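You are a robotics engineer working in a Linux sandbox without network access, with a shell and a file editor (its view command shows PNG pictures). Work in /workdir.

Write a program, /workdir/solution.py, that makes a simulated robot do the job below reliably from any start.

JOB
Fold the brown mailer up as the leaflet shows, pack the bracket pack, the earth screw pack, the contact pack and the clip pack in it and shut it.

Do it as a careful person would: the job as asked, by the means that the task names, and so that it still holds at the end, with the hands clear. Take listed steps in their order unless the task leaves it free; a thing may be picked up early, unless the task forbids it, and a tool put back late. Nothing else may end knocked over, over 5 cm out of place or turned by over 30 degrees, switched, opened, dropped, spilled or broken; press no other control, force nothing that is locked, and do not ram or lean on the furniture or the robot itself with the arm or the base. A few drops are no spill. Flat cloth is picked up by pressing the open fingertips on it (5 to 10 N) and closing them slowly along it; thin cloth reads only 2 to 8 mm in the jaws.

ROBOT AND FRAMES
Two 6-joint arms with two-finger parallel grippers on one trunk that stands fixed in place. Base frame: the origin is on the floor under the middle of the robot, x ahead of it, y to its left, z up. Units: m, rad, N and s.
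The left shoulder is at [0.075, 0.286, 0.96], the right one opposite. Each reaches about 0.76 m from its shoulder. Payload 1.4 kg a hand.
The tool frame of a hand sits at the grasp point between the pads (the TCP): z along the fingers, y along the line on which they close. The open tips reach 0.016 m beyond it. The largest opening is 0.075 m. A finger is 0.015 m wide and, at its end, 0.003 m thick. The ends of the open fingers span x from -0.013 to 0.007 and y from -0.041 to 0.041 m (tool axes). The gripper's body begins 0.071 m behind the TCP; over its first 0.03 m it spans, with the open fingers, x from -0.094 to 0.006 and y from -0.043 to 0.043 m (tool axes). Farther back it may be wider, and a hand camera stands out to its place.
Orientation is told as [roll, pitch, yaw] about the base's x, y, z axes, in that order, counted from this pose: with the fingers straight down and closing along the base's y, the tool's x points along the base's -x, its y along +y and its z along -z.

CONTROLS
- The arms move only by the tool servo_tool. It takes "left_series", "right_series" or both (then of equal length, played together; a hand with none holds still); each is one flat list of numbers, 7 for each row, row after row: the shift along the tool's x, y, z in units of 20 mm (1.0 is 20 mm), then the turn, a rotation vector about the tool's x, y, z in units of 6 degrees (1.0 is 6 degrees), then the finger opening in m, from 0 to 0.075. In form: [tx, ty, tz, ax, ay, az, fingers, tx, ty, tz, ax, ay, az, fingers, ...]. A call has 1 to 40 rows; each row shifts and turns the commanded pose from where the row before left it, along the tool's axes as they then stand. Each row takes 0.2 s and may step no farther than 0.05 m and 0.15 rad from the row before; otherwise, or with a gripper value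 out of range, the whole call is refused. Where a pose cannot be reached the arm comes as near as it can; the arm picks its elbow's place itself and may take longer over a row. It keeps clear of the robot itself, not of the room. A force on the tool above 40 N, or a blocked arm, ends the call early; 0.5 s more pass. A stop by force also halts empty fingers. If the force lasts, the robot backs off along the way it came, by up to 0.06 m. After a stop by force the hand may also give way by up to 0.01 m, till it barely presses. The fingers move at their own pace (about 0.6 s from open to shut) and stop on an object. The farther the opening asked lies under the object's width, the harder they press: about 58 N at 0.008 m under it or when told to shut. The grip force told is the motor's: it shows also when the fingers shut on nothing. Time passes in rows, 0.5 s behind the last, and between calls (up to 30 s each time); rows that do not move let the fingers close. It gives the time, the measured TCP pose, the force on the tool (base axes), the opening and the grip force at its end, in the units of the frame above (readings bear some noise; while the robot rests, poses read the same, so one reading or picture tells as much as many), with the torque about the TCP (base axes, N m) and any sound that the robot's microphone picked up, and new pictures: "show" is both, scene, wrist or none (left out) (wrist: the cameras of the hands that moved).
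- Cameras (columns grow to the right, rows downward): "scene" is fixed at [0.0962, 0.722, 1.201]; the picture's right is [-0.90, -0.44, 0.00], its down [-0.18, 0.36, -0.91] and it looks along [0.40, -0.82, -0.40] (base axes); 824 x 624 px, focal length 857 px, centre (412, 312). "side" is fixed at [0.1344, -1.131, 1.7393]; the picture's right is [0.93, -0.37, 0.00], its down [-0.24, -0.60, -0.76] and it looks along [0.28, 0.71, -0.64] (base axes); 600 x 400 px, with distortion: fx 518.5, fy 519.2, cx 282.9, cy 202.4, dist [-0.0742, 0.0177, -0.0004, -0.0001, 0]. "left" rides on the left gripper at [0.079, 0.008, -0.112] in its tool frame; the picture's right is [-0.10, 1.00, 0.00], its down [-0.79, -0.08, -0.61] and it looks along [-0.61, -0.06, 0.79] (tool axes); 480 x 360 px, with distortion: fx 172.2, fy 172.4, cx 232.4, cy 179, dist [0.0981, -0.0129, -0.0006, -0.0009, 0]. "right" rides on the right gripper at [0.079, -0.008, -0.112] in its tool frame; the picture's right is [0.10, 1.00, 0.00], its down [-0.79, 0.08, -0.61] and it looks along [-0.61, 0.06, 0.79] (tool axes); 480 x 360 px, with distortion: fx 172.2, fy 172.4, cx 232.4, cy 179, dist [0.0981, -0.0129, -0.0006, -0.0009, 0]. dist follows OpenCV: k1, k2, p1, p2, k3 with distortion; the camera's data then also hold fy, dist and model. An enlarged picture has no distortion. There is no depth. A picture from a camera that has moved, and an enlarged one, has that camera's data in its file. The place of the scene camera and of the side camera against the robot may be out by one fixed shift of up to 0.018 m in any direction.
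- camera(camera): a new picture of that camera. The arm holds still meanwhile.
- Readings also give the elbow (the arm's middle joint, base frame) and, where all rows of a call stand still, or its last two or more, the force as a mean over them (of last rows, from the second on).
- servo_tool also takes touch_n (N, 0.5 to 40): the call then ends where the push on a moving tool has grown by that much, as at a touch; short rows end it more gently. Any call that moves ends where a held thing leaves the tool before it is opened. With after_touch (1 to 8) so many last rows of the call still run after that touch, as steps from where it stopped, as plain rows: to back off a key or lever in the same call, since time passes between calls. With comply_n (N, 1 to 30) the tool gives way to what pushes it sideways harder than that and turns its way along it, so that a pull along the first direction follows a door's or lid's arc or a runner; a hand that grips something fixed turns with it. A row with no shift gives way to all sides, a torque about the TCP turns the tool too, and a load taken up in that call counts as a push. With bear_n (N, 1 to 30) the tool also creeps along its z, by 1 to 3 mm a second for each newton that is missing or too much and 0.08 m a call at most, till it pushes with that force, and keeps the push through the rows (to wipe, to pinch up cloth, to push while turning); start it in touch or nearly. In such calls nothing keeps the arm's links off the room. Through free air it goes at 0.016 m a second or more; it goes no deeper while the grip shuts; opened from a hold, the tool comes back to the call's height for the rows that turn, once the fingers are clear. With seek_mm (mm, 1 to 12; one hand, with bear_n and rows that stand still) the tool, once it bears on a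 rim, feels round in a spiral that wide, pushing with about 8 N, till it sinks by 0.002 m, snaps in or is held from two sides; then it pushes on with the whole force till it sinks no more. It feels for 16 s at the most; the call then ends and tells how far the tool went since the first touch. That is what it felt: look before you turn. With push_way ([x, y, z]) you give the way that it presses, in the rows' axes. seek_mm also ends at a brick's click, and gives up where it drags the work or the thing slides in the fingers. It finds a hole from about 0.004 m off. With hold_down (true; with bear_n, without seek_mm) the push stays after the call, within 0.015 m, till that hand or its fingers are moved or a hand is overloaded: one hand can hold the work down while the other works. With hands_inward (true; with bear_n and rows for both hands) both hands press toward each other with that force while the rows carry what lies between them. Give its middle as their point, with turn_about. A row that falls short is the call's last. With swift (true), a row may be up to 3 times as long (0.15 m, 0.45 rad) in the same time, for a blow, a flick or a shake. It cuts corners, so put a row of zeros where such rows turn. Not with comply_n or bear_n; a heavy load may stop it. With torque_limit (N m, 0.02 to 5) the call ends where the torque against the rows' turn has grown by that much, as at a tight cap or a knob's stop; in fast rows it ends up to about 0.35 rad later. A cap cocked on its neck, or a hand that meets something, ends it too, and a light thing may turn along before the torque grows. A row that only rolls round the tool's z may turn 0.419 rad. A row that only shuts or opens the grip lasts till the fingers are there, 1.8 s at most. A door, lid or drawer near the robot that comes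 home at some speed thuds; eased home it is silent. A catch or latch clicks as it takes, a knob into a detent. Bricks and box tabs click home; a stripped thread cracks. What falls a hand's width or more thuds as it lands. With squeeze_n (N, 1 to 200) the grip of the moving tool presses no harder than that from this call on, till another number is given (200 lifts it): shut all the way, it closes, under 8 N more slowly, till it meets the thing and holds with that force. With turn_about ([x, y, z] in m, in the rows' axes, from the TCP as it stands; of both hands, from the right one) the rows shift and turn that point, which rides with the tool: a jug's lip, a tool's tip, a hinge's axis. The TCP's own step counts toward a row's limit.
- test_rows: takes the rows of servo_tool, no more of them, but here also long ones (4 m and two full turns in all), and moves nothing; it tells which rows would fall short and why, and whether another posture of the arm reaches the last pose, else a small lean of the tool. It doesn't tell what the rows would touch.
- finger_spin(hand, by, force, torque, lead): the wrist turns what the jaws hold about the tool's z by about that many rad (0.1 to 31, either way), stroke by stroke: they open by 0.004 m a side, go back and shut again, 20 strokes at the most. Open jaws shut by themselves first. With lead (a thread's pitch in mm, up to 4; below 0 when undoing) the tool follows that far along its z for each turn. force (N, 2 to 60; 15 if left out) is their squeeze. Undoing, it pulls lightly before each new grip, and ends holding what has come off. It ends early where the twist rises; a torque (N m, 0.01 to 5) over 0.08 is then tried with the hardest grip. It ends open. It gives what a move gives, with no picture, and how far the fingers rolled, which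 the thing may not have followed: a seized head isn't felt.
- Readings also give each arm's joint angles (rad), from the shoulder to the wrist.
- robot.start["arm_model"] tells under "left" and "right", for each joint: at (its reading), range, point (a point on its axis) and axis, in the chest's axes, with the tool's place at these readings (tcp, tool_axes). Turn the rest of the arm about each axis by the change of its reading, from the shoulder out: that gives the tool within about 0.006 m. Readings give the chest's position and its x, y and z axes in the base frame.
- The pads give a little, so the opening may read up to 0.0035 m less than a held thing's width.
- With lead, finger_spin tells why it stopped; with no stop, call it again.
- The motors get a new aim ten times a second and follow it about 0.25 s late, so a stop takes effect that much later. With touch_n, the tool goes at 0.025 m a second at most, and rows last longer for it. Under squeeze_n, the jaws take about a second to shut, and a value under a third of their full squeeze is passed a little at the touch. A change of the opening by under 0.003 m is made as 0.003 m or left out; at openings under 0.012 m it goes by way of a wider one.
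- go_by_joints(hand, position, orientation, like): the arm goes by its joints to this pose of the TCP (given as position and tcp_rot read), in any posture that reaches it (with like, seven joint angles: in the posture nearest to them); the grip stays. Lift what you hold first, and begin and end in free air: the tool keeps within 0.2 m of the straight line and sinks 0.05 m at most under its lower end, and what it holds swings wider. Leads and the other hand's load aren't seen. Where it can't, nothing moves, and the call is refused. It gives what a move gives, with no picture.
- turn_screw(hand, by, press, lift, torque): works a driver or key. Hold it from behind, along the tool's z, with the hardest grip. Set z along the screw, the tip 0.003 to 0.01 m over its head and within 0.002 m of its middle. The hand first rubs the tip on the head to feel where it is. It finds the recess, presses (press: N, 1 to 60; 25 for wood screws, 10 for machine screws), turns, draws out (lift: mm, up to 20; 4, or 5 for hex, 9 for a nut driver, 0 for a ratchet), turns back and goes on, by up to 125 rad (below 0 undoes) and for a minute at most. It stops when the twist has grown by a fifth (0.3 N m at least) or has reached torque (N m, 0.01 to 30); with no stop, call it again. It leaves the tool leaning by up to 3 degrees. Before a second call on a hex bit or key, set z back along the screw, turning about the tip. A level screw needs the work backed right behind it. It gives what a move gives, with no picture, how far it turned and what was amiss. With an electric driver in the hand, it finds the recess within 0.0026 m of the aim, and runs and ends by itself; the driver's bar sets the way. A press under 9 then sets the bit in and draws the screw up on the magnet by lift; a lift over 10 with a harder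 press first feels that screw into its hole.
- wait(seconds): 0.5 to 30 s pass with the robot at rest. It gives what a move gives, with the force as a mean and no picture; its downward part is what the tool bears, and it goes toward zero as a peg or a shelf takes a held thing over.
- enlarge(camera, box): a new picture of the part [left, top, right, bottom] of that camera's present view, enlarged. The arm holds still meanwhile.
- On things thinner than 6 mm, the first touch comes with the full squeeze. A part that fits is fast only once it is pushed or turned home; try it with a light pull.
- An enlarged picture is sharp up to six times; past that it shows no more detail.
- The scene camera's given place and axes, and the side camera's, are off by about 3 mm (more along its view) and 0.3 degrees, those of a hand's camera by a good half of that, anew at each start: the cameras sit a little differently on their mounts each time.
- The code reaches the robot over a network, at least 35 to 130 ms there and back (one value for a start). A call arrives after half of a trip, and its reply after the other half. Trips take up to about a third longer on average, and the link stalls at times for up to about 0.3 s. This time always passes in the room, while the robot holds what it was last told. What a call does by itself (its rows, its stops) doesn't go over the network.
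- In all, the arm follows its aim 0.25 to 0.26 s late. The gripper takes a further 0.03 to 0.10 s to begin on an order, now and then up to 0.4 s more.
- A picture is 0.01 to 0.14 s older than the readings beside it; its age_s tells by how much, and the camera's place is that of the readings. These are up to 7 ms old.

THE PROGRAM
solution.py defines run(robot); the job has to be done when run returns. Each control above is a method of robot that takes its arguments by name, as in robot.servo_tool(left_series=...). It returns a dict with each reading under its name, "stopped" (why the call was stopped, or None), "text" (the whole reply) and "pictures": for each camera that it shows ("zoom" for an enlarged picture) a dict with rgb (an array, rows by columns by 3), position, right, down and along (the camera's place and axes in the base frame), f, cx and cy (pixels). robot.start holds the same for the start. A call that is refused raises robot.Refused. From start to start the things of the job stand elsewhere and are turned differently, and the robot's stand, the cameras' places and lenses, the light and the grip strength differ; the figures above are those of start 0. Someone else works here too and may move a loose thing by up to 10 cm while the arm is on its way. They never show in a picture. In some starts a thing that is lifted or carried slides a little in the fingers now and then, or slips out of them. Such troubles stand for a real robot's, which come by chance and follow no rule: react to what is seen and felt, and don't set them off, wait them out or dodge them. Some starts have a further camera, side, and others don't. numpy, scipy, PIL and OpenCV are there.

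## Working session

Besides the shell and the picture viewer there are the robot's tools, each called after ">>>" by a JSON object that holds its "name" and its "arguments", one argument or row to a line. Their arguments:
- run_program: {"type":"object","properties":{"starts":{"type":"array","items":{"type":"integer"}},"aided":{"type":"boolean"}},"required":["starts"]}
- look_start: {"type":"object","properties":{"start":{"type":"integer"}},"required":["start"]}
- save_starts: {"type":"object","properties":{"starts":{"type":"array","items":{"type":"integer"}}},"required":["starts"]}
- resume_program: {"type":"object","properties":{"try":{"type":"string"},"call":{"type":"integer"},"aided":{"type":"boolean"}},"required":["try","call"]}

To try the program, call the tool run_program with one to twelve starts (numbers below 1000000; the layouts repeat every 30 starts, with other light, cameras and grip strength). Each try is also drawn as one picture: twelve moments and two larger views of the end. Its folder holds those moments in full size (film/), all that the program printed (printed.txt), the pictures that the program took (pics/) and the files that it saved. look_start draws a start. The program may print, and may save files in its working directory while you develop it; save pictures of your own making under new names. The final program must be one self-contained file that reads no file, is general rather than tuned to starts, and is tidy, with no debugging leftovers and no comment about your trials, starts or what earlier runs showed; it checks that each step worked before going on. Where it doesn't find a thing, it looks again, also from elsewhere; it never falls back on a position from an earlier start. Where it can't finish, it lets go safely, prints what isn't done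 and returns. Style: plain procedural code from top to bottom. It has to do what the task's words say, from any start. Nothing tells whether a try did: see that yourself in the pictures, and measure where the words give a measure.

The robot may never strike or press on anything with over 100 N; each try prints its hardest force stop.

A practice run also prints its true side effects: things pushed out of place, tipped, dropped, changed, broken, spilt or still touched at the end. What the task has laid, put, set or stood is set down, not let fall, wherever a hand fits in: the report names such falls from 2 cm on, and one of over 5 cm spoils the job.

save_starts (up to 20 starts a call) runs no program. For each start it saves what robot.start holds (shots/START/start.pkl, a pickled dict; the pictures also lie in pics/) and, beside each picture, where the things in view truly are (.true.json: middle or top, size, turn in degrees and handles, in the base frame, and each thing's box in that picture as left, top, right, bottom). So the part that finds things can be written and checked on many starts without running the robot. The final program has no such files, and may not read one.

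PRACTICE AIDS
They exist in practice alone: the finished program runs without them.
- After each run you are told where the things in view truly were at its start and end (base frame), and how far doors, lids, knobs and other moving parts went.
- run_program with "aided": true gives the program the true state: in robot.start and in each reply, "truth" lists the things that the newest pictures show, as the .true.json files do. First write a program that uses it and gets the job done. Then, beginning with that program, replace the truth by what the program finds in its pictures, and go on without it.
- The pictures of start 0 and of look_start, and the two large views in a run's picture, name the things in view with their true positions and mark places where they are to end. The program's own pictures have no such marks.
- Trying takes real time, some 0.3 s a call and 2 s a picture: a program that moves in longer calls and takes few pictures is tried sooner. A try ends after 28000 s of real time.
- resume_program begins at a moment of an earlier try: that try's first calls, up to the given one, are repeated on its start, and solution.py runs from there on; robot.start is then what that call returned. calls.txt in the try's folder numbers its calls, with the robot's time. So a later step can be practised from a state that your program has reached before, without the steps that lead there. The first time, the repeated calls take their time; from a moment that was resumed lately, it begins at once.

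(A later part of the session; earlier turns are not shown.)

>>> {"name": "run_program", "arguments": {
  "starts": [3,11,15,9,22,28,2,4],
  "aided": true
}}

```text
start 3: the program ran to its end; ended at 1292 s after 743 calls; force stops 0; side effects: none; picture: runs/054_start3/film.png
truly, at the start (base frame, m): brown mailer middle [0.325, 0.097, 0.741], turned -75.0 degrees; bracket pack middle [0.354, 0.447, 0.752], turned -24.0 degrees; brown mailer inside top [0.329, 0.098, 0.743], turned -75.0 degrees; earth screw pack middle [0.406, 0.325, 0.749], turned 73.0 degrees; contact pack middle [0.262, -0.185, 0.75], turned -178.0 degrees; clip pack middle [0.275, -0.323, 0.749], turned -35.0 degrees; brown mailer right front ear middle [0.269, -0.049, 0.741], turned to -0.0 degrees (shut 90.0, open 0.0); brown mailer right outer wall middle [0.36, -0.033, 0.741], turned to 0.0 degrees (shut 90.0, open 0.0); brown mailer right wall top middle [0.369, -0.067, 0.741], turned to 0.0 degrees (shut 90.0, open 0.0); brown mailer right inner wall middle [0.377, -0.1, 0.741], turned to 0.0 degrees (shut 90.0, open 0.0); brown mailer front wall middle [0.235, 0.074, 0.741], turned to 0.0 degrees (shut 90.0, open 0.0); brown mailer left outer wall middle [0.29, 0.228, 0.741], turned to 0.0 degrees (shut 90.0, open 0.0); brown mailer left wall top middle [0.281, 0.262, 0.741], turned to 0.0 degrees (shut 90.0, open 0.0); brown mailer left front ear middle [0.204, 0.197, 0.741], turned to -0.0 degrees (shut 90.0, open 0.0); brown mailer left inner wall middle [0.273, 0.295, 0.741], turned to 0.0 degrees (shut 90.0, open 0.0); brown mailer right back ear middle [0.446, -0.002, 0.741], turned to 0.0 degrees (shut 90.0, open 0.0)
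truly, at the end (base frame, m): brown mailer middle [0.404, -0.041, 0.741], turned -84.0 degrees; bracket pack middle [0.44, -0.041, 0.755], turned -86.0 degrees; brown mailer inside top [0.408, -0.04, 0.743], turned -84.0 degrees; earth screw pack middle [0.375, 0.006, 0.752], turned 7.0 degrees; contact pack middle [0.38, -0.048, 0.753], turned -173.0 degrees; clip pack middle [0.389, -0.097, 0.752], turned 6.0 degrees; brown mailer right lid wing middle [0.411, -0.128, 0.82], turned to 100.3 degrees (shut 90.0, open 0.0); brown mailer right wall top middle [0.416, -0.14, 0.805], turned to 84.5 degrees (shut 90.0, open 0.0); brown mailer right front ear middle [0.382, -0.144, 0.771], turned to 89.6 degrees (shut 90.0, open 0.0); brown mailer right outer wall middle [0.416, -0.144, 0.773], turned to 89.6 degrees (shut 90.0, open 0.0); brown mailer right inner wall middle [0.415, -0.137, 0.774], turned to 94.8 degrees (shut 90.0, open 0.0); brown mailer tuck flap middle [0.339, -0.048, 0.868], turned to 43.9 degrees (shut 90.0, open 0.0); leaflet middle [0.614, -0.31, 0.883], turned -90.0 degrees; brown mailer right back ear middle [0.449, -0.137, 0.771], turned to 89.6 degrees (shut 90.0, open 0.0); brown mailer left wall top middle [0.393, 0.059, 0.804], turned to 94.4 degrees (shut 90.0, open 0.0); brown mailer left lid wing middle [0.391, 0.048, 0.82], turned to 94.7 degrees (shut 90.0, open 0.0)
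truly, parts that move: brown mailer right front ear turns from 90 (shut) to 0 (open) degrees: -0 at the start, -4.9 to 148.6 on the way, 89.6 at the end; brown mailer right outer wall turns from 90 (shut) to 0 (open) degrees: 0 at the start, 0 to 90.5 on the way, 89.6 at the end; brown mailer right wall top turns from 90 (shut) to 0 (open) degrees: 0 at the start, -0.4 to 99.4 on the way, 84.5 at the end; brown mailer right inner wall turns from 90 (shut) to 0 (open) degrees: 0 at the start, 0 to 116 on the way, 94.8 at the end; brown mailer front wall turns from 90 (shut) to 0 (open) degrees: 0 at the start, 0 to 137.6 on the way, 90.7 at the end; brown mailer left outer wall turns from 90 (shut) to 0 (open) degrees: 0 at the start, -30.3 to 90.4 on the way, 89.6 at the end; brown mailer left wall top turns from 90 (shut) to 0 (open) degrees: 0 at the start, -2.4 to 94.7 on the way, 94.4 at the end; brown mailer left front ear turns from 90 (shut) to 0 (open) degrees: -0 at the start, -4.9 to 146.2 on the way, 89.6 at the end
.8 120. ] e [-3  1 -2] w46.8 llwi=95 lwto=94 li=68 rbea=90 rfea=90 riwa=95 rlwi=100 rowa=90 rwto=84 tfl=44 | 404 -41 0 a6 t0 
follow 4.3 l [-14.5  51.1 121.4] e [-1  0 -1] w46.8 llwi=95 lwto=94 li=67 rbea=90 rfea=90 riwa=95 rlwi=100 rowa=90 rwto=84 tfl=44 | 404 -41 0 a6 t0 
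follow 4.1 l [-18.5  50.9 115.7] e [1 0 2] w46.8 liwa=85 llwi=95 lwto=94 li=72 rbea=90 rfea=90 riwa=95 rlwi=100 rowa=90 rwto=84 | 404 -41 0 a6 t0 
follow 2.5 l [-22.3  50.4 108.6] e [ 2 -1  5] w46.8 lfea=90 llwi=95 lwto=94 li=78 rbea=90 rfea=90 riwa=95 rlwi=100 rowa=90 rwto=84 | 404 -41 0 a6 t0  TIGHT l3:0.55
follow 2.6 l [-21.3  49.7 107.4] e [ 3 -1  3] w46.8 lfea=90 llwi=95 lwto=94 li=78 rbea=90 rfea=90 riwa=95 rlwi=100 rowa=90 rwto=84 | 404 -41 0 a6 t0  TIGHT l3:0.55
follow 2.8 l [-21.4  49.7 107.2] e [ 3 -1  3] w46.8 lfea=90 llwi=95 lwto=94 li=78 rbea=90 rfea=90 riwa=95 rlwi=100 rowa=90 rwto=84 | 404 -41 0 a6 t0  TIGHT l3:0.55
follow 3.3 l [-25.7  50.   97.6] e [ 2 -1  2] w46.8 lfea=90 liwa=85 llwi=95 lwto=94 rbea=90 rfea=90 riwa=95 rlwi=100 rowa=90 rwto=84 | 404 -41 0 a6 t0  TIGHT l3:0.49
follow 1.8 l [-28.1  50.2  94.3] e [ 2 -1  6] w46.4 lfea=90 liwa=85 llwi=95 lwto=94 rbea=90 rfea=90 riwa=95 rlwi=100 rowa=90 rwto=84 | 404 -41 0 a6 t0  TIGHT l3:0.45
follow 2.3 l [-27.8  49.   94. ] e [ 3 -2  6] w46.4 lfea=90 liwa=85 llwi=95 lwto=94 rbea=90 rfea=90 riwa=95 rlwi=100 rowa=90 rwto=84 | 404 -41 0 a6 t0  TIGHT l3:0.45
follow 2.8 l [-27.7  48.8  93.7] e [ 3 -2  5] w46.4 lfea=90 liwa=85 llwi=95 lwto=94 rbea=90 rfea=90 riwa=95 rlwi=100 rowa=90 rwto=84 | 404 -41 0 a6 t0  TIGHT l3:0.45
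in l [-27.7  48.8  93.7] e [ 3 -2  5] w46.4 lfea=90 liwa=85 llwi=95 lwto=94 rbea=90 rfea=90 riwa=95 rlwi=100 rowa=90 rwto=84 | 404 -41 0 a6 t0 
open l [-55.2  61.   74.4] e [-10  10 -17] w68.3 lfea=90 liwa=85 llwi=95 lwto=94 rbea=90 rfea=90 riwa=95 rlwi=100 rowa=90 rwto=84 | 404 -41 0 a6 t0  TIGHT l3:0.49
down l [-37.6  50.9  80.1] e [10  0  1] w68.3 lfea=90 liwa=85 llwi=95 lwto=94 rbea=90 rfea=90 riwa=95 rlwi=100 rowa=90 rwto=84 | 404 -41 0 a6 t0 
press l [-35.8  50.5  77.5] e [12 -1 -2] w68.3 lfea=90 liwa=85 llwi=95 lwto=94 rbea=90 rfea=90 riwa=95 rlwi=100 rowa=90 rwto=84 | 404 -41 0 a6 t0 
free l [-40.9 124.3 149.7] e [ 5 -2  1] w68.3 fwa=91 llwi=95 lwto=94 li=54 rbea=90 rfea=90 riwa=95 rlwi=100 rowa=90 rwto=84 | 404 -41 0 a6 t0 
 look#90 l OK 0.69 3 moved [-1.8  0.8 -0.4] err [ 4.  0. -0.] li=58/54 tfl=40/44 lwto=83/94 liwa=103/85 llwi=99/95
Stopped: the lid does not stay shut. Not done: shutting the lid

start 11: the program ran to its end; ended at 1067 s after 594 calls; force stops 0; side effects: none; picture: runs/054_start11/film.png
truly, at the start (base frame, m): brown mailer middle [0.303, -0.119, 0.741], turned -93.0 degrees; bracket pack middle [0.247, 0.355, 0.752], turned -67.0 degrees; brown mailer inside top [0.307, -0.119, 0.743], turned -93.0 degrees; earth screw pack middle [0.345, 0.333, 0.749], turned -140.0 degrees; contact pack middle [0.26, -0.523, 0.75], turned -79.0 degrees; clip pack middle [0.451, -0.343, 0.749], turned 31.0 degrees; brown mailer right outer wall middle [0.295, -0.254, 0.741], turned to 0.0 degrees (shut 90.0, open 0.0); brown mailer right back ear middle [0.387, -0.251, 0.741], turned to 0.0 degrees (shut 90.0, open 0.0); brown mailer right wall top middle [0.293, -0.288, 0.741], turned to 0.0 degrees (shut 90.0,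 open 0.0); brown mailer right inner wall middle [0.291, -0.323, 0.741], turned to 0.0 degrees (shut 90.0, open 0.0); brown mailer right front ear middle [0.204, -0.241, 0.741], turned to -0.0 degrees (shut 90.0, open 0.0); brown mailer right lid wing middle [0.481, -0.245, 0.741], turned to 0.0 degrees (shut 90.0, open 0.0); brown mailer back wall middle [0.396, -0.124, 0.741], turned to -0.0 degrees (shut 90.0, open 0.0); brown mailer front wall middle [0.21, -0.113, 0.741], turned to 0.0 degrees (shut 90.0, open 0.0); brown mailer lid middle [0.487, -0.129, 0.741], turned to -0.0 degrees (shut 90.0, open 0.0); leaflet middle [0.603, -0.46, 0.883], turned -91.0 degrees
truly, at the end (base frame, m): brown mailer middle [0.427, -0.039, 0.741], turned -91.0 degrees; bracket pack middle [0.459, -0.039, 0.755], turned -90.0 degrees; brown mailer inside top [0.431, -0.039, 0.743], turned -91.0 degrees; earth screw pack middle [0.404, 0.013, 0.752], turned 179.0 degrees; contact pack middle [0.405, -0.042, 0.753], turned -1.0 degrees; clip pack middle [0.403, -0.089, 0.752], turned 1.0 degrees; brown mailer right wall top middle [0.425, -0.139, 0.805], turned to 86.8 degrees (shut 90.0, open 0.0); brown mailer right front ear middle [0.391, -0.138, 0.772], turned to 89.5 degrees (shut 90.0, open 0.0); brown mailer right outer wall middle [0.425, -0.142, 0.773], turned to 89.6 degrees (shut 90.0, open 0.0); brown mailer right inner wall middle [0.425, -0.135, 0.774], turned to 92.6 degrees (shut 90.0, open 0.0); brown mailer right lid wing middle [0.426, -0.13, 0.779], turned to 90.3 degrees (shut 90.0, open 0.0); leaflet middle [0.603, -0.46, 0.883], turned -91.0 degrees; brown mailer right back ear middle [0.459, -0.139, 0.771], turned to 89.6 degrees (shut 90.0, open 0.0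); brown mailer left wall top middle [0.429, 0.062, 0.805], turned to 79.9 degrees (shut 90.0, open 0.0); brown mailer left front ear middle [0.394, 0.062, 0.772], turned to 89.5 degrees (shut 90.0, open 0.0); brown mailer left outer wall middle [0.429, 0.065, 0.773], turned to 89.6 degrees (shut 90.0, open 0.0)
truly, parts that move: brown mailer right outer wall turns from 90 (shut) to 0 (open) degrees: 0 at the start, 0 to 90.4 on the way, 89.6 at the end; brown mailer right back ear turns from 90 (shut) to 0 (open) degrees: 0 at the start, -21.6 to 144.1 on the way, 89.6 at the end; brown mailer right wall top turns from 90 (shut) to 0 (open) degrees: 0 at the start, -0.5 to 98.8 on the way, 86.8 at the end; brown mailer right inner wall turns from 90 (shut) to 0 (open) degrees: 0 at the start, 0 to 112.2 on the way, 92.6 at the end; brown mailer right front ear turns from 90 (shut) to 0 (open) degrees: -0 at the start, -6 to 150.6 on the way, 89.5 at the end; brown mailer right lid wing turns from 90 (shut) to 0 (open) degrees: 0 at the start, 0 to 166.2 on the way, 90.3 at the end; brown mailer back wall turns from 90 (shut) to 0 (open) degrees: -0 at the start, -0 to 153.7 on the way, 91 at the end; brown mailer front wall turns from 90 (shut) to 0 (open) degrees: 0 at the start, 0 to 137.8 on the way, 89.4 at the end
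 -1] w54.2 llwi=102 lwto=80 li=46 rbea=90 rfea=90 riwa=94 rlwi=90 rowa=90 rwto=86 tfl=103 | 424 -39 0 a1 t0 
follow 4.5 l [-13.6  51.3 122.9] e [1 0 1] w46.1 llwi=102 lwto=80 li=49 rbea=90 rfea=90 riwa=94 rlwi=90 rowa=90 rwto=87 tfl=115 | 426 -39 0 a0 t0 
follow 4.3 l [-17.8  50.9 115.1] e [3 0 3] w46.0 llwi=102 lwto=80 li=54 rbea=90 rfea=90 riwa=93 rlwi=90 rowa=90 rwto=87 tfl=115 | 427 -39 0 a-1 t0 
follow 4.3 l [-17.8  51.3 114.9] e [3 0 3] w46.0 llwi=102 lwto=80 li=54 rbea=90 rfea=90 riwa=93 rlwi=90 rowa=90 rwto=87 tfl=115 | 427 -39 0 a-1 t0 
follow 4.1 l [-18.4  50.7 114.4] e [3 0 2] w46.0 llwi=102 lwto=80 li=54 rbea=90 rfea=90 riwa=93 rlwi=90 rowa=90 rwto=87 tfl=115 | 427 -39 0 a-1 t0 
follow 3.6 l [-23.6  50.  105.4] e [ 2 -1  1] w46.0 llwi=102 lwto=80 li=58 rbea=90 rfea=90 riwa=93 rlwi=90 rowa=90 rwto=87 tfl=114 | 427 -39 0 a-1 t0 
follow 3.3 l [-26.1  50.3  97.9] e [ 3 -1  3] w46.0 llwi=102 lwto=80 li=62 rbea=90 rfea=90 riwa=93 rlwi=90 rowa=90 rwto=87 tfl=115 | 427 -39 0 a-1 t0  TIGHT l3:0.60
follow 2.5 l [-26.2  50.2  97.5] e [ 3 -1  2] w46.0 llwi=102 lwto=80 li=62 rbea=90 rfea=90 riwa=93 rlwi=90 rowa=90 rwto=87 tfl=115 | 427 -39 0 a-1 t0  TIGHT l3:0.60
follow 3.2 l [-29.1  50.6  90.6] e [3 0 3] w46.1 lfea=90 llwi=102 lwto=80 rbea=90 rfea=90 riwa=93 rlwi=90 rowa=90 rwto=87 tfl=114 | 427 -39 0 a-1 t0  TIGHT l3:0.54
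follow 2.6 l [-29.4  50.   89.6] e [ 2 -1  3] w46.1 lfea=90 llwi=102 lwto=80 rbea=90 rfea=90 riwa=93 rlwi=90 rowa=90 rwto=87 tfl=114 | 427 -39 0 a-1 t0  TIGHT l3:0.54
in l [-29.4  50.   89.6] e [ 2 -1  3] w46.1 lfea=90 llwi=102 lwto=80 rbea=90 rfea=90 riwa=93 rlwi=90 rowa=90 rwto=87 tfl=114 | 427 -39 0 a-1 t0 
open l [-35.7  49.2  93.7] e [ 9 -2  1] w68.7 lfea=90 llwi=102 lwto=80 rbea=90 rfea=90 riwa=93 rlwi=90 rowa=90 rwto=87 tfl=103 | 427 -39 0 a-1 t0  TIGHT l3:0.59
down l [-43.6  53.5  73.5] e [ 5  2 -4] w68.4 lfea=90 liwa=99 llwi=102 lwto=80 rbea=90 rfea=90 riwa=93 rlwi=90 rowa=90 rwto=87 | 427 -39 0 a-1 t0 
press l [-42.6  52.8  71.5] e [ 6  2 -6] w68.2 lfea=90 liwa=99 llwi=102 lwto=80 rbea=90 rfea=90 riwa=93 rlwi=90 rowa=90 rwto=87 | 427 -39 0 a-1 t0 
free l [-38.4 125.9 149.7] e [9 0 2] w68.4 fwa=89 lwto=80 li=91 rbea=90 rfea=90 riwa=93 rlwi=90 rowa=90 rwto=88 tfl=88 | 427 -39 0 a-1 t0 
 look#77 l OK 0.89 6 moved [-1.  -3.6  0.1] err [1. 7. 1.] li=88/91 tfl=84/88 liwa=103/99
MARK shut_mailer 594 t=1067 lfea=90 lowa=90 lwto=80 rbea=90 rfea=90 riwa=93 rlwi=90 rowa=90 rwto=87 | 427 -39 0 a-1 t0
The mailer is folded, packed and shut.

start 15: the program ran to its end; ended at 745 s after 422 calls; force stops 0; side effects: none; picture: runs/054_start15/film.png
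truly, at the start (base frame, m): brown mailer middle [0.321, -0.01, 0.741], turned -97.0 degrees; bracket pack middle [0.215, 0.449, 0.752], turned -86.0 degrees; brown mailer inside top [0.325, -0.011, 0.743], turned -97.0 degrees; earth screw pack middle [0.39, 0.341, 0.749], turned 63.0 degrees; contact pack middle [0.346, -0.305, 0.75], turned -23.0 degrees; clip pack middle [0.22, -0.306, 0.749], turned 161.0 degrees; brown mailer left inner wall middle [0.347, 0.192, 0.741], turned to 0.0 degrees (shut 90.0, open 0.0); brown mailer left wall top middle [0.343, 0.158, 0.741], turned to 0.0 degrees (shut 90.0, open 0.0); brown mailer left outer wall middle [0.338, 0.123, 0.741], turned to 0.0 degrees (shut 90.0, open 0.0); brown mailer left front ear middle [0.246, 0.128, 0.741], turned to -0.0 degrees (shut 90.0, open 0.0); brown mailer left back ear middle [0.428, 0.104, 0.741], turned to 0.0 degrees (shut 90.0, open 0.0); brown mailer front wall middle [0.229, 0.001, 0.741], turned to 0.0 degrees (shut 90.0, open 0.0); brown mailer right front ear middle [0.214, -0.125, 0.741], turned to -0.0 degrees (shut 90.0, open 0.0); brown mailer right outer wall middle [0.304, -0.144, 0.741], turned to 0.0 degrees (shut 90.0, open 0.0); brown mailer right wall top middle [0.299, -0.179, 0.741], turned to 0.0 degrees (shut 90.0, open 0.0); brown mailer back wall middle [0.413, -0.022, 0.741], turned to -0.0 degrees (shut 90.0, open 0.0)
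truly, at the end (base frame, m): brown mailer middle [0.421, -0.01, 0.741], turned -86.0 degrees; bracket pack middle [0.215, 0.449, 0.752], turned -86.0 degrees; brown mailer inside top [0.425, -0.01, 0.743], turned -86.0 degrees; earth screw pack middle [0.39, 0.341, 0.749], turned 63.0 degrees; contact pack middle [0.421, -0.344, 0.75], turned 0.0 degrees; clip pack middle [0.325, -0.425, 0.749], turned 45.0 degrees; brown mailer left lid wing middle [0.487, 0.11, 0.864], turned to 1.3 degrees (shut 90.0, open 0.0); brown mailer right wall top middle [0.428, -0.11, 0.805], turned to 81.0 degrees (shut 90.0, open 0.0); brown mailer left wall top middle [0.414, 0.09, 0.805], turned to 80.4 degrees (shut 90.0, open 0.0); leaflet middle [0.612, -0.363, 0.883], turned -94.0 degrees; brown mailer right lid wing middle [0.502, -0.12, 0.864], turned to 1.1 degrees (shut 90.0, open 0.0); brown mailer right front ear middle [0.393, -0.112, 0.772], turned to 89.5 degrees (shut 90.0, open 0.0); brown mailer left front ear middle [0.38, 0.087, 0.772], turned to 89.5 degrees (shut 90.0, open 0.0); brown mailer right outer wall middle [0.428, -0.113, 0.773], turned to 89.6 degrees (shut 90.0, open 0.0); brown mailer left outer wall middle [0.414, 0.093, 0.773], turned to 89.6 degrees (shut 90.0, open 0.0); brown mailer right inner wall middle [0.427, -0.106, 0.775], turned to 98.3 degrees (shut 90.0, open 0.0)
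truly, parts that move: brown mailer left inner wall turns from 90 (shut) to 0 (open) degrees: 0 at the start, -1.6 to 112.5 on the way, 98.9 at the end; brown mailer left wall top turns from 90 (shut) to 0 (open) degrees: 0 at the start, -3 to 93.9 on the way, 80.4 at the end; brown mailer left outer wall turns from 90 (shut) to 0 (open) degrees: 0 at the start, -31.1 to 90.4 on the way, 89.6 at the end; brown mailer left front ear turns from 90 (shut) to 0 (open) degrees: -0 at the start, -0.9 to 139.6 on the way, 89.5 at the end; brown mailer left back ear turns from 90 (shut) to 0 (open) degrees: 0 at the start, -39.8 to 142.5 on the way, 89.5 at the end; brown mailer front wall turns from 90 (shut) to 0 (open) degrees: 0 at the start, 0 to 134.5 on the way, 89.3 at the end; brown mailer right front ear turns from 90 (shut) to 0 (open) degrees: -0 at the start, -0.9 to 147 on the way, 89.5 at the end; brown mailer right outer wall turns from 90 (shut) to 0 (open) degrees: 0 at the start, 0 to 90.4 on the way, 89.6 at the end
d in row 1 (right hand): the held thing left the tool; the commanded pose is now the measured one
stroke r [-16.1 100.   16.6] e [-4  0  0] w9.6 fwa=88 lfea=90 liwa=99 lowa=90 lwto=80 rbea=90 rfea=90 riwa=100 rowa=90 rwto=80 | 409 -11 1 a-2 t0  SOUND heard: click, click
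ease r [-22.9 101.7   4.3] e [-10  -2  -8] w12.5 fwa=88 lfea=90 liwa=99 lowa=90 lwto=80 rbea=90 rfea=90 riwa=99 rowa=90 rwto=81 | 408 -12 0 a-2 t0 
open r [-7.5 97.2 94.1] e [4 2 2] w29.6 fwa=88 lfea=90 liwa=99 lowa=90 lwto=80 rfea=90 riwa=98 rowa=90 rwto=81 | 408 -11 1 a-2 t0 
 resync r True [-3. -0. -0.]
 look#52 r OK 0.78 1 moved [3.1 0.9 0.2] err [-2.  7.  1.] 
MARK fold_right_side 381 t=671 fwa=89 lfea=90 liwa=99 lowa=90 lwto=80 rfea=90 rwto=81 | 406 -10 0 a-2 t0
 look#53 r OK 0.70 6 moved [ 3.5  0.4 -0.2] err [-3.  5.  1.] 
grip r [-19.9 101.1  34. ] e [ 0 -1  0] w8.6 bwa=89 fwa=89 liwa=99 rbea=90 rfea=90 riwa=99 rowa=90 rwto=81 | 405 -13 1 a-1 t0 
 resync l True [ 6. -0. -1.]
 look#54 l OK 0.78 5 moved [1.9 0.9 0.6] err [-3.  6.  0.] 
pinch l [ 63.6  61.4 217.3] e [-1 -1 -3] w15.1 fwa=89 rbea=90 rfea=90 riwa=99 rowa=90 rwto=81 | 419 -7 1 a5 t0 
25 l [ 69.4  62.2 213. ] e [-11   0  -4] w2.6 fwa=89 li=-4 rbea=90 rfea=90 riwa=100 rowa=90 rwto=81 tfl=12 | 419 -7 0 a5 t0 
55 l [ 88.   60.9 206.6] e [-12  -1   2] w2.6 fwa=89 li=-12 rbea=90 rfea=90 riwa=100 rowa=90 rwto=81 tfl=40 | 421 -8 0 a4 t0 
85 l [107.7  60.4 190.4] e [-6 -2  6] w2.3 bwa=85 fwa=89 li=-23 rbea=90 rfea=90 riwa=100 rowa=90 rwto=81 tfl=74 | 421 -8 0 a4 t0 
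112 l [115.9  60.5 172.4] e [-4 -1  9] w2.3 bwa=84 fwa=89 li=-31 rbea=90 rfea=90 riwa=100 rowa=90 rwto=81 tfl=103 | 421 -8 1 a4 t0 
done l [ 39.1 219.6 222.2] e [-1  0  0] w35.4 bwa=89 fwa=89 li=-10 rbea=90 rfea=90 riwa=99 rowa=90 rwto=81 | 421 -8 1 a4 t0 
 look#55 l OK 0.70 3 moved [-5.   0.3 -0.7] err [-1.  6. -1.] li=-10/-10 tfl=51/?
MARK fold_tuck 409 t=724 bwa=89 fwa=89 lbea=90 lfea=90 liwa=99 lowa=90 lwto=80 li=-10 tfl=52 | 421 -10 0 a4 t0
 look#56 l OK 0.82 1 moved [0.6 3.  0.3] err [-1.  5.  1.] liwa=103/99
  packed bracket pack False (array([-168.,  469.,   12.]), 'yaw 89', 0)
  packed bracket pack False (array([-168.,  469.,   12.]), 'yaw 89', 0)
  packed bracket pack False (array([-168.,  469.,   12.]), 'yaw 89', 0)
  packed bracket pack False (array([-168.,  469.,   12.]), 'yaw 89', 0)
  packed bracket pack False (array([-168.,  469.,   12.]), 'yaw 89', 0)
Stopped: the bracket pack is not in the mailer. Not done: packing, folding the wings, shutting the lid

start 9: the program ran to its end; ended at 1035 s after 577 calls; force stops 1, the hardest at 40 N; side effects: none; picture: runs/054_start9/film.png
truly, at the start (base frame, m): brown mailer middle [0.495, 0.137, 0.741], turned -144.0 degrees; bracket pack middle [0.436, 0.445, 0.752], turned -90.0 degrees; brown mailer inside top [0.497, 0.134, 0.743], turned -144.0 degrees; earth screw pack middle [0.614, 0.395, 0.749], turned 156.0 degrees; contact pack middle [0.425, -0.451, 0.75], turned -124.0 degrees; clip pack middle [0.323, -0.223, 0.749], turned 24.0 degrees; brown mailer right front ear middle [0.338, 0.137, 0.741], turned to -0.0 degrees (shut 90.0, open 0.0); brown mailer right inner wall middle [0.33, 0.018, 0.741], turned to 0.0 degrees (shut 90.0, open 0.0); brown mailer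 front wall middle [0.441, 0.213, 0.741], turned to 0.0 degrees (shut 90.0, open 0.0); brown mailer right wall top middle [0.358, 0.038, 0.741], turned to 0.0 degrees (shut 90.0, open 0.0); brown mailer right outer wall middle [0.386, 0.058, 0.741], turned to 0.0 degrees (shut 90.0, open 0.0); brown mailer right back ear middle [0.446, -0.012, 0.741], turned to 0.0 degrees (shut 90.0, open 0.0); brown mailer left front ear middle [0.544, 0.287, 0.741], turned to -0.0 degrees (shut 90.0, open 0.0); brown mailer right lid wing middle [0.511, -0.08, 0.741], turned to 0.0 degrees (shut 90.0, open 0.0); brown mailer back wall middle [0.55, 0.062, 0.741], turned to -0.0 degrees (shut 90.0, open 0.0); brown mailer left outer wall middle [0.604, 0.217, 0.741], turned to 0.0 degrees (shut 90.0, open 0.0)
truly, at the end (base frame, m): brown mailer middle [0.434, -0.028, 0.741], turned -90.0 degrees; bracket pack middle [0.468, -0.031, 0.755], turned 90.0 degrees; brown mailer inside top [0.438, -0.028, 0.743], turned -90.0 degrees; earth screw pack middle [0.414, 0.023, 0.752], turned -180.0 degrees; contact pack middle [0.417, -0.03, 0.753], turned -178.0 degrees; clip pack middle [0.413, -0.081, 0.752], turned 3.0 degrees; brown mailer right wall top middle [0.434, -0.128, 0.805], turned to 80.3 degrees (shut 90.0, open 0.0); brown mailer right outer wall middle [0.434, -0.132, 0.773], turned to 89.6 degrees (shut 90.0, open 0.0); brown mailer right inner wall middle [0.434, -0.125, 0.775], turned to 99.0 degrees (shut 90.0, open 0.0); brown mailer right lid wing middle [0.434, -0.119, 0.779], turned to 93.0 degrees (shut 90.0, open 0.0); brown mailer right back ear middle [0.467, -0.129, 0.771], turned to 89.6 degrees (shut 90.0, open 0.0); brown mailer left wall top middle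 [0.435, 0.072, 0.805], turned to 79.7 degrees (shut 90.0, open 0.0); brown mailer left front ear middle [0.4, 0.072, 0.772], turned to 89.5 degrees (shut 90.0, open 0.0); brown mailer left outer wall middle [0.435, 0.075, 0.773], turned to 89.6 degrees (shut 90.0, open 0.0); brown mailer left inner wall middle [0.435, 0.068, 0.775], turned to 99.5 degrees (shut 90.0, open 0.0); brown mailer left lid wing middle [0.435, 0.062, 0.779], turned to 93.4 degrees (shut 90.0, open 0.0)
truly, parts that move: brown mailer right front ear turns from 90 (shut) to 0 (open) degrees: -0 at the start, -5.3 to 148.8 on the way, 89.5 at the end; brown mailer right inner wall turns from 90 (shut) to 0 (open) degrees: 0 at the start, 0 to 116.4 on the way, 99 at the end; brown mailer front wall turns from 90 (shut) to 0 (open) degrees: 0 at the start, 0 to 137.3 on the way, 89.2 at the end; brown mailer right wall top turns from 90 (shut) to 0 (open) degrees: 0 at the start, -0.3 to 98.3 on the way, 80.3 at the end; brown mailer right outer wall turns from 90 (shut) to 0 (open) degrees: 0 at the start, 0 to 90.4 on the way, 89.6 at the end; brown mailer right back ear turns from 90 (shut) to 0 (open) degrees: 0 at the start, -18.9 to 154.6 on the way, 89.6 at the end; brown mailer left front ear turns from 90 (shut) to 0 (open) degrees: -0 at the start, -5.3 to 141.1 on the way, 89.5 at the end; brown mailer right lid wing turns from 90 (shut) to 0 (open) degrees: 0 at the start, -0.6 to 166.7 on the way, 93 at the end
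3 | 434 -28 0 a0 t0 
follow 3.6 l [-16.1  50.4 115. ] e [ 5 -1  3] w47.4 llwi=93 lwto=80 li=51 rbea=90 rfea=90 riwa=99 rlwi=93 rowa=90 rwto=80 tfl=119 | 435 -28 0 a0 t0 
follow 2.3 l [-13.3  49.8 116.6] e [ 8 -1  4] w47.4 llwi=93 lwto=80 li=48 rbea=90 rfea=90 riwa=99 rlwi=93 rowa=90 rwto=80 tfl=123 | 435 -28 0 a0 t0 
follow 1.8 l [-13.2  49.8 116.7] e [ 8 -1  4] w47.4 llwi=93 lwto=80 li=47 rbea=90 rfea=90 riwa=99 rlwi=93 rowa=90 rwto=80 tfl=123 | 435 -28 0 a0 t0 
follow 1.3 l [-18.6  49.6 111. ] e [ 7 -1  6] w45.9 llwi=93 lwto=80 li=50 rbea=90 rfea=90 riwa=99 rlwi=93 rowa=90 rwto=80 tfl=123 | 435 -28 0 a0 t0 
follow 1.0 l [-19.2  49.5 109.9] e [ 6 -1  7] w45.9 llwi=93 lwto=80 li=50 rbea=90 rfea=90 riwa=99 rlwi=93 rowa=90 rwto=80 tfl=123 | 435 -28 0 a0 t0 
follow 1.3 l [-19.7  49.2 109.5] e [ 6 -2  6] w45.9 llwi=93 lwto=80 li=50 rbea=90 rfea=90 riwa=99 rlwi=93 rowa=90 rwto=80 tfl=123 | 435 -28 0 a0 t0 
follow 1.6 l [-25.4  49.4 100. ] e [ 4 -2  5] w46.2 llwi=93 lwto=80 li=57 rbea=90 rfea=90 riwa=99 rlwi=93 rowa=90 rwto=80 tfl=121 | 435 -28 0 a0 t0 
follow 2.2 l [-25.5  49.7  99.1] e [ 3 -1  4] w46.2 llwi=93 lwto=80 li=58 rbea=90 rfea=90 riwa=99 rlwi=93 rowa=90 rwto=80 tfl=121 | 435 -28 0 a0 t0 
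follow 2.9 l [-25.3  50.2  98.5] e [ 4 -1  3] w46.2 llwi=93 lwto=80 li=58 rbea=90 rfea=90 riwa=99 rlwi=93 rowa=90 rwto=80 tfl=121 | 435 -28 0 a0 t0 
follow 3.1 l [-30.8  50.4  87.9] e [ 1 -1  1] w46.5 lfea=90 llwi=93 lwto=80 rbea=90 rfea=90 riwa=99 rlwi=93 rowa=90 rwto=80 tfl=118 | 435 -28 0 a0 t0  TIGHT l3:0.58
in l [-30.8  50.4  87.9] e [ 1 -1  1] w46.5 lfea=90 llwi=93 lwto=80 rbea=90 rfea=90 riwa=99 rlwi=93 rowa=90 rwto=80 tfl=118 | 435 -28 0 a0 t0 
open l [-40.6  50.2  89.2] e [ 5 -1 -4] w68.4 lfea=90 llwi=93 lwto=80 rbea=90 rfea=90 riwa=99 rlwi=93 rowa=90 rwto=80 tfl=102 | 434 -28 0 a0 t0 
down l [-43.7  52.8  74.8] e [ 6  1 -3] w68.1 lfea=90 liwa=100 llwi=93 lwto=80 rbea=90 rfea=90 riwa=99 rlwi=93 rowa=90 rwto=80 | 434 -28 0 a0 t0 
press l [-42.9  52.9  72.7] e [ 6  2 -5] w68.1 lfea=90 liwa=100 llwi=93 lwto=80 rbea=90 rfea=90 riwa=99 rlwi=93 rowa=90 rwto=80 | 434 -28 0 a0 t0 
free l [-41.6 125.7 147.5] e [ 6  0 -1] w68.1 lfea=90 lwto=80 li=91 rbea=90 rfea=90 riwa=99 rlwi=93 rowa=90 rwto=80 tfl=89 | 434 -28 0 a0 t0 
 look#77 l OK 0.89 8 moved [ 3.9 -1.1 -0. ] err [-13.   0.  -1.] li=88/91 tfl=84/89
MARK shut_mailer 577 t=1035 lfea=90 liwa=100 lowa=90 lwto=80 rbea=90 rfea=90 riwa=99 rlwi=93 rowa=90 rwto=80 | 434 -28 0 a0 t0
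The mailer is folded, packed and shut.

start 22: the program ran to its end; ended at 558 s after 299 calls; force stops 0; side effects: none; picture: runs/054_start22/film.png
truly, at the start (base frame, m): brown mailer middle [0.44, -0.013, 0.741], turned -97.0 degrees; bracket pack middle [0.455, 0.426, 0.752], turned 129.0 degrees; brown mailer inside top [0.444, -0.013, 0.743], turned -97.0 degrees; earth screw pack middle [0.561, 0.302, 0.749], turned -9.0 degrees; contact pack middle [0.425, -0.361, 0.75], turned -119.0 degrees; clip pack middle [0.616, -0.34, 0.749], turned 7.0 degrees; brown mailer left front ear middle [0.366, 0.126, 0.741], turned to -0.0 degrees (shut 90.0, open 0.0); brown mailer right front ear middle [0.333, -0.127, 0.741], turned to -0.0 degrees (shut 90.0, open 0.0); brown mailer front wall middle [0.348, -0.001, 0.741], turned to 0.0 degrees (shut 90.0, open 0.0); brown mailer left outer wall middle [0.458, 0.121, 0.741], turned to 0.0 degrees (shut 90.0, open 0.0); brown mailer right outer wall middle [0.423, -0.146, 0.741], turned to 0.0 degrees (shut 90.0, open 0.0); brown mailer right wall top middle [0.418, -0.181, 0.741], turned to 0.0 degrees (shut 90.0, open 0.0); brown mailer left wall top middle [0.462, 0.156, 0.741], turned to 0.0 degrees (shut 90.0, open 0.0); brown mailer right inner wall middle [0.414, -0.215, 0.741], turned to 0.0 degrees (shut 90.0, open 0.0); brown mailer left inner wall middle [0.467, 0.19, 0.741], turned to 0.0 degrees (shut 90.0, open 0.0); brown mailer right back ear middle [0.515, -0.151, 0.741], turned to 0.0 degrees (shut 90.0, open 0.0)
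truly, at the end (base frame, m): brown mailer middle [0.418, -0.004, 0.743], turned -98.0 degrees; bracket pack middle [0.455, 0.426, 0.752], turned 129.0 degrees; brown mailer inside top [0.422, -0.005, 0.744], turned -98.0 degrees; earth screw pack middle [0.389, 0.339, 0.749], turned 0.0 degrees; contact pack middle [0.425, -0.361, 0.75], turned -119.0 degrees; clip pack middle [0.616, -0.34, 0.749], turned 7.0 degrees; brown mailer right inner wall middle [0.388, -0.206, 0.742], turned to 0.4 degrees (shut 90.0, open 0.0); brown mailer left front ear middle [0.369, 0.131, 0.774], turned to -0.6 degrees (shut 90.0, open 0.0); brown mailer right wall top middle [0.393, -0.172, 0.742], turned to -0.4 degrees (shut 90.0, open 0.0); brown mailer right lid wing middle [0.486, -0.133, 0.863], turned to 1.2 degrees (shut 90.0, open 0.0); brown mailer left inner wall middle [0.447, 0.198, 0.742], turned to 1.2 degrees (shut 90.0, open 0.0); brown mailer right front ear middle [0.362, -0.102, 0.777], turned to 81.0 degrees (shut 90.0, open 0.0); brown mailer left wall top middle [0.442, 0.164, 0.742], turned to 1.2 degrees (shut 90.0, open 0.0); brown mailer right outer wall middle [0.398, -0.138, 0.742], turned to 0.7 degrees (shut 90.0, open 0.0); brown mailer right back ear middle [0.444, -0.112, 0.777], turned to 85.2 degrees (shut 90.0, open 0.0); brown mailer left outer wall middle [0.437, 0.129, 0.743], turned to -2.9 degrees (shut 90.0, open 0.0)
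truly, parts that move: brown mailer left front ear turns from 90 (shut) to 0 (open) degrees: -0 at the start, -5.5 to -0 on the way, -0.6 at the end; brown mailer right front ear turns from 90 (shut) to 0 (open) degrees: -0 at the start, -5.5 to 141.5 on the way, 81 at the end; brown mailer front wall turns from 90 (shut) to 0 (open) degrees: 0 at the start, 0 to 137.5 on the way, 77.6 at the end; brown mailer left outer wall turns from 90 (shut) to 0 (open) degrees: 0 at the start, -26.5 to 0.3 on the way, -2.9 at the end; brown mailer right outer wall turns from 90 (shut) to 0 (open) degrees: 0 at the start, 0 to 2.1 on the way, 0.7 at the end; brown mailer right wall top turns from 90 (shut) to 0 (open) degrees: 0 at the start, -0.5 to 1.8 on the way, -0.4 at the end; brown mailer left wall top turns from 90 (shut) to 0 (open) degrees: 0 at the start, -2.7 to 1.3 on the way, 1.2 at the end; brown mailer right inner wall turns from 90 (shut) to 0 (open) degrees: 0 at the start, 0 to 1.6 on the way, 0.4 at the end
78 lbea=-18 lowa=-3 rbea=85 rfea=81 | 417 -4 2 a-8 t1 
 look#40 l OK 0.91 1 moved [-6.7  0.3  0. ] err [1. 3. 1.] bwa=86/84 lbea=-22/? rfea=84/81
 look#41 l OK 0.75 4 moved [-1.6  1.  -1.4] err [2. 3. 1.] lbea=-22/-18 rfea=84/81
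behind l [ 82.  124.6  12.8] e [-17  -4 -18] w0.0 fwa=78 lbea=-32 lowa=-2 rbea=85 rfea=81 | 417 -4 1 a-8 t0  SHORT 70 TIGHT l3:0.34 l4:0.01
26 l [ 42.2 135.7  24.3] e [-8 -3 -3] w0.0 fwa=78 lbea=-18 lowa=-3 rbea=85 rfea=81 | 418 -5 2 a-9 t1 
86 l [ 20.  103.9  26.6] e [-5 -5 -4] w0.0 fwa=78 lbea=-18 lowa=-3 rbea=85 rfea=81 | 418 -5 2 a-9 t1 
141 l [38.4 67.3 36.1] e [ 1 -5  2] w0.0 bwa=84 fwa=78 lbea=-18 lowa=-3 rbea=85 rfea=81 | 418 -4 2 a-9 t1 
follow 2.3 l [45.7 61.9 35.1] e [ 2 -5  3] w0.0 bwa=83 fwa=78 lbea=-18 lowa=-3 rbea=85 rfea=81 | 418 -4 2 a-8 t1 
follow 9.9 l [42.1 65.4 13.2] e [ -8   1 -21] w0.0 bwa=81 fwa=78 lbea=-18 lowa=-3 rbea=85 rfea=81 | 418 -4 2 a-8 t1 
follow 9.8 l [41.9 65.1 12.8] e [ -7   1 -18] w0.0 bwa=81 fwa=78 lbea=-18 lowa=-3 rbea=85 rfea=81 | 418 -4 2 a-8 t1 
done l [ 28.8 135.4  66.9] e [-2  1 -2] w0.0 fwa=78 lbea=-18 lowa=-3 rbea=85 rfea=81 | 418 -4 2 a-8 t1 
 look#42 l OK 0.90 0 moved [-1.9 -1.1  0.3] err [1. 3. 0.] bwa=82/81 lbea=-20/? rfea=84/81
 look#43 l OK 0.82 3 moved [-0.9  0.4 -0.7] err [2. 3. 0.] lbea=-21/-18 rfea=84/81
behind l [ 88.8 136.1   7.6] e [-11   6 -20] w0.0 fwa=80 lbea=-38 lowa=-2 rbea=85 rfea=81 | 418 -5 5 a-9 t3  SHORT 77 TIGHT l3:0.35 l4:0.03
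28 l [ 38.7 136.9  20.5] e [-12  -1  -8] w0.0 fwa=78 lbea=-18 lowa=-2 rbea=85 rfea=81 | 418 -5 1 a-8 t0 
88 l [ 18.3 103.8  24.6] e [-8 -4 -9] w0.0 fwa=78 lbea=-18 lowa=-2 rbea=85 rfea=81 | 418 -5 1 a-8 t0 
147 l [39.9 64.8 33.8] e [-3 -5 -1] w0.0 bwa=80 fwa=78 lbea=-18 lowa=-2 rbea=85 rfea=81 | 418 -5 1 a-8 t0 
follow 4.7 l [44.5 64.3 22.3] e [ -6  -1 -12] w0.0 bwa=80 fwa=78 lbea=-18 lowa=-2 rbea=85 rfea=81 | 418 -5 1 a-8 t0 
follow 5.6 l [49.9 64.1 20.1] e [ -5   1 -11] w0.0 bwa=78 fwa=78 lbea=-18 lowa=-2 rbea=85 rfea=81 | 418 -5 1 a-8 t0 
follow 5.9 l [49.6 63.9 19.4] e [ -5   1 -11] w0.0 bwa=78 fwa=78 lbea=-18 lowa=-2 rbea=85 rfea=81 | 418 -5 1 a-8 t0 
done l [ 24.  134.6  63.9] e [-9  0 -7] w0.0 fwa=78 lbea=-18 lowa=-2 rbea=85 rfea=81 | 418 -5 1 a-8 t0 
 look#44 l OK 0.88 0 moved [ 0.8 -0.5  0.3] err [1. 4. 0.] bwa=80/78 lbea=-18/? rfea=84/81
Stopped: the left back ear does not stay in. Not done: folding the left ears, folding the left side, folding the right side, creasing the tuck flap, packing, folding the wings, shutting the lid

start 28: the program ran to its end; ended at 765 s after 390 calls; force stops 0; side effects: none; picture: runs/054_start28/film.png
truly, at the start (base frame, m): brown mailer middle [0.442, -0.031, 0.741], turned 136.0 degrees; bracket pack middle [0.358, 0.249, 0.752], turned 76.0 degrees; brown mailer inside top [0.439, -0.034, 0.743], turned 136.0 degrees; earth screw pack middle [0.465, 0.184, 0.749], turned -60.0 degrees; contact pack middle [0.433, -0.356, 0.75], turned 122.0 degrees; clip pack middle [0.488, -0.544, 0.749], turned 151.0 degrees; brown mailer right wall top middle [0.319, 0.086, 0.741], turned to 0.0 degrees (shut 90.0, open 0.0); brown mailer right inner wall middle [0.294, 0.11, 0.741], turned to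 0.0 degrees (shut 90.0, open 0.0); brown mailer right back ear middle [0.286, -0.009, 0.741], turned to 0.0 degrees (shut 90.0, open 0.0); brown mailer right outer wall middle [0.344, 0.062, 0.741], turned to 0.0 degrees (shut 90.0, open 0.0); brown mailer right lid wing middle [0.23, -0.086, 0.741], turned to 0.0 degrees (shut 90.0, open 0.0); brown mailer lid middle [0.315, -0.164, 0.741], turned to -0.0 degrees (shut 90.0, open 0.0); brown mailer right front ear middle [0.413, 0.123, 0.741], turned to -0.0 degrees (shut 90.0, open 0.0); brown mailer tuck flap middle [0.254, -0.228, 0.741], turned to -0.0 degrees (shut 90.0, open 0.0); brown mailer back wall middle [0.378, -0.098, 0.741], turned to -0.0 degrees (shut 90.0, open 0.0); brown mailer left lid wing middle [0.398, -0.245, 0.741], turned to 0.0 degrees (shut 90.0, open 0.0)
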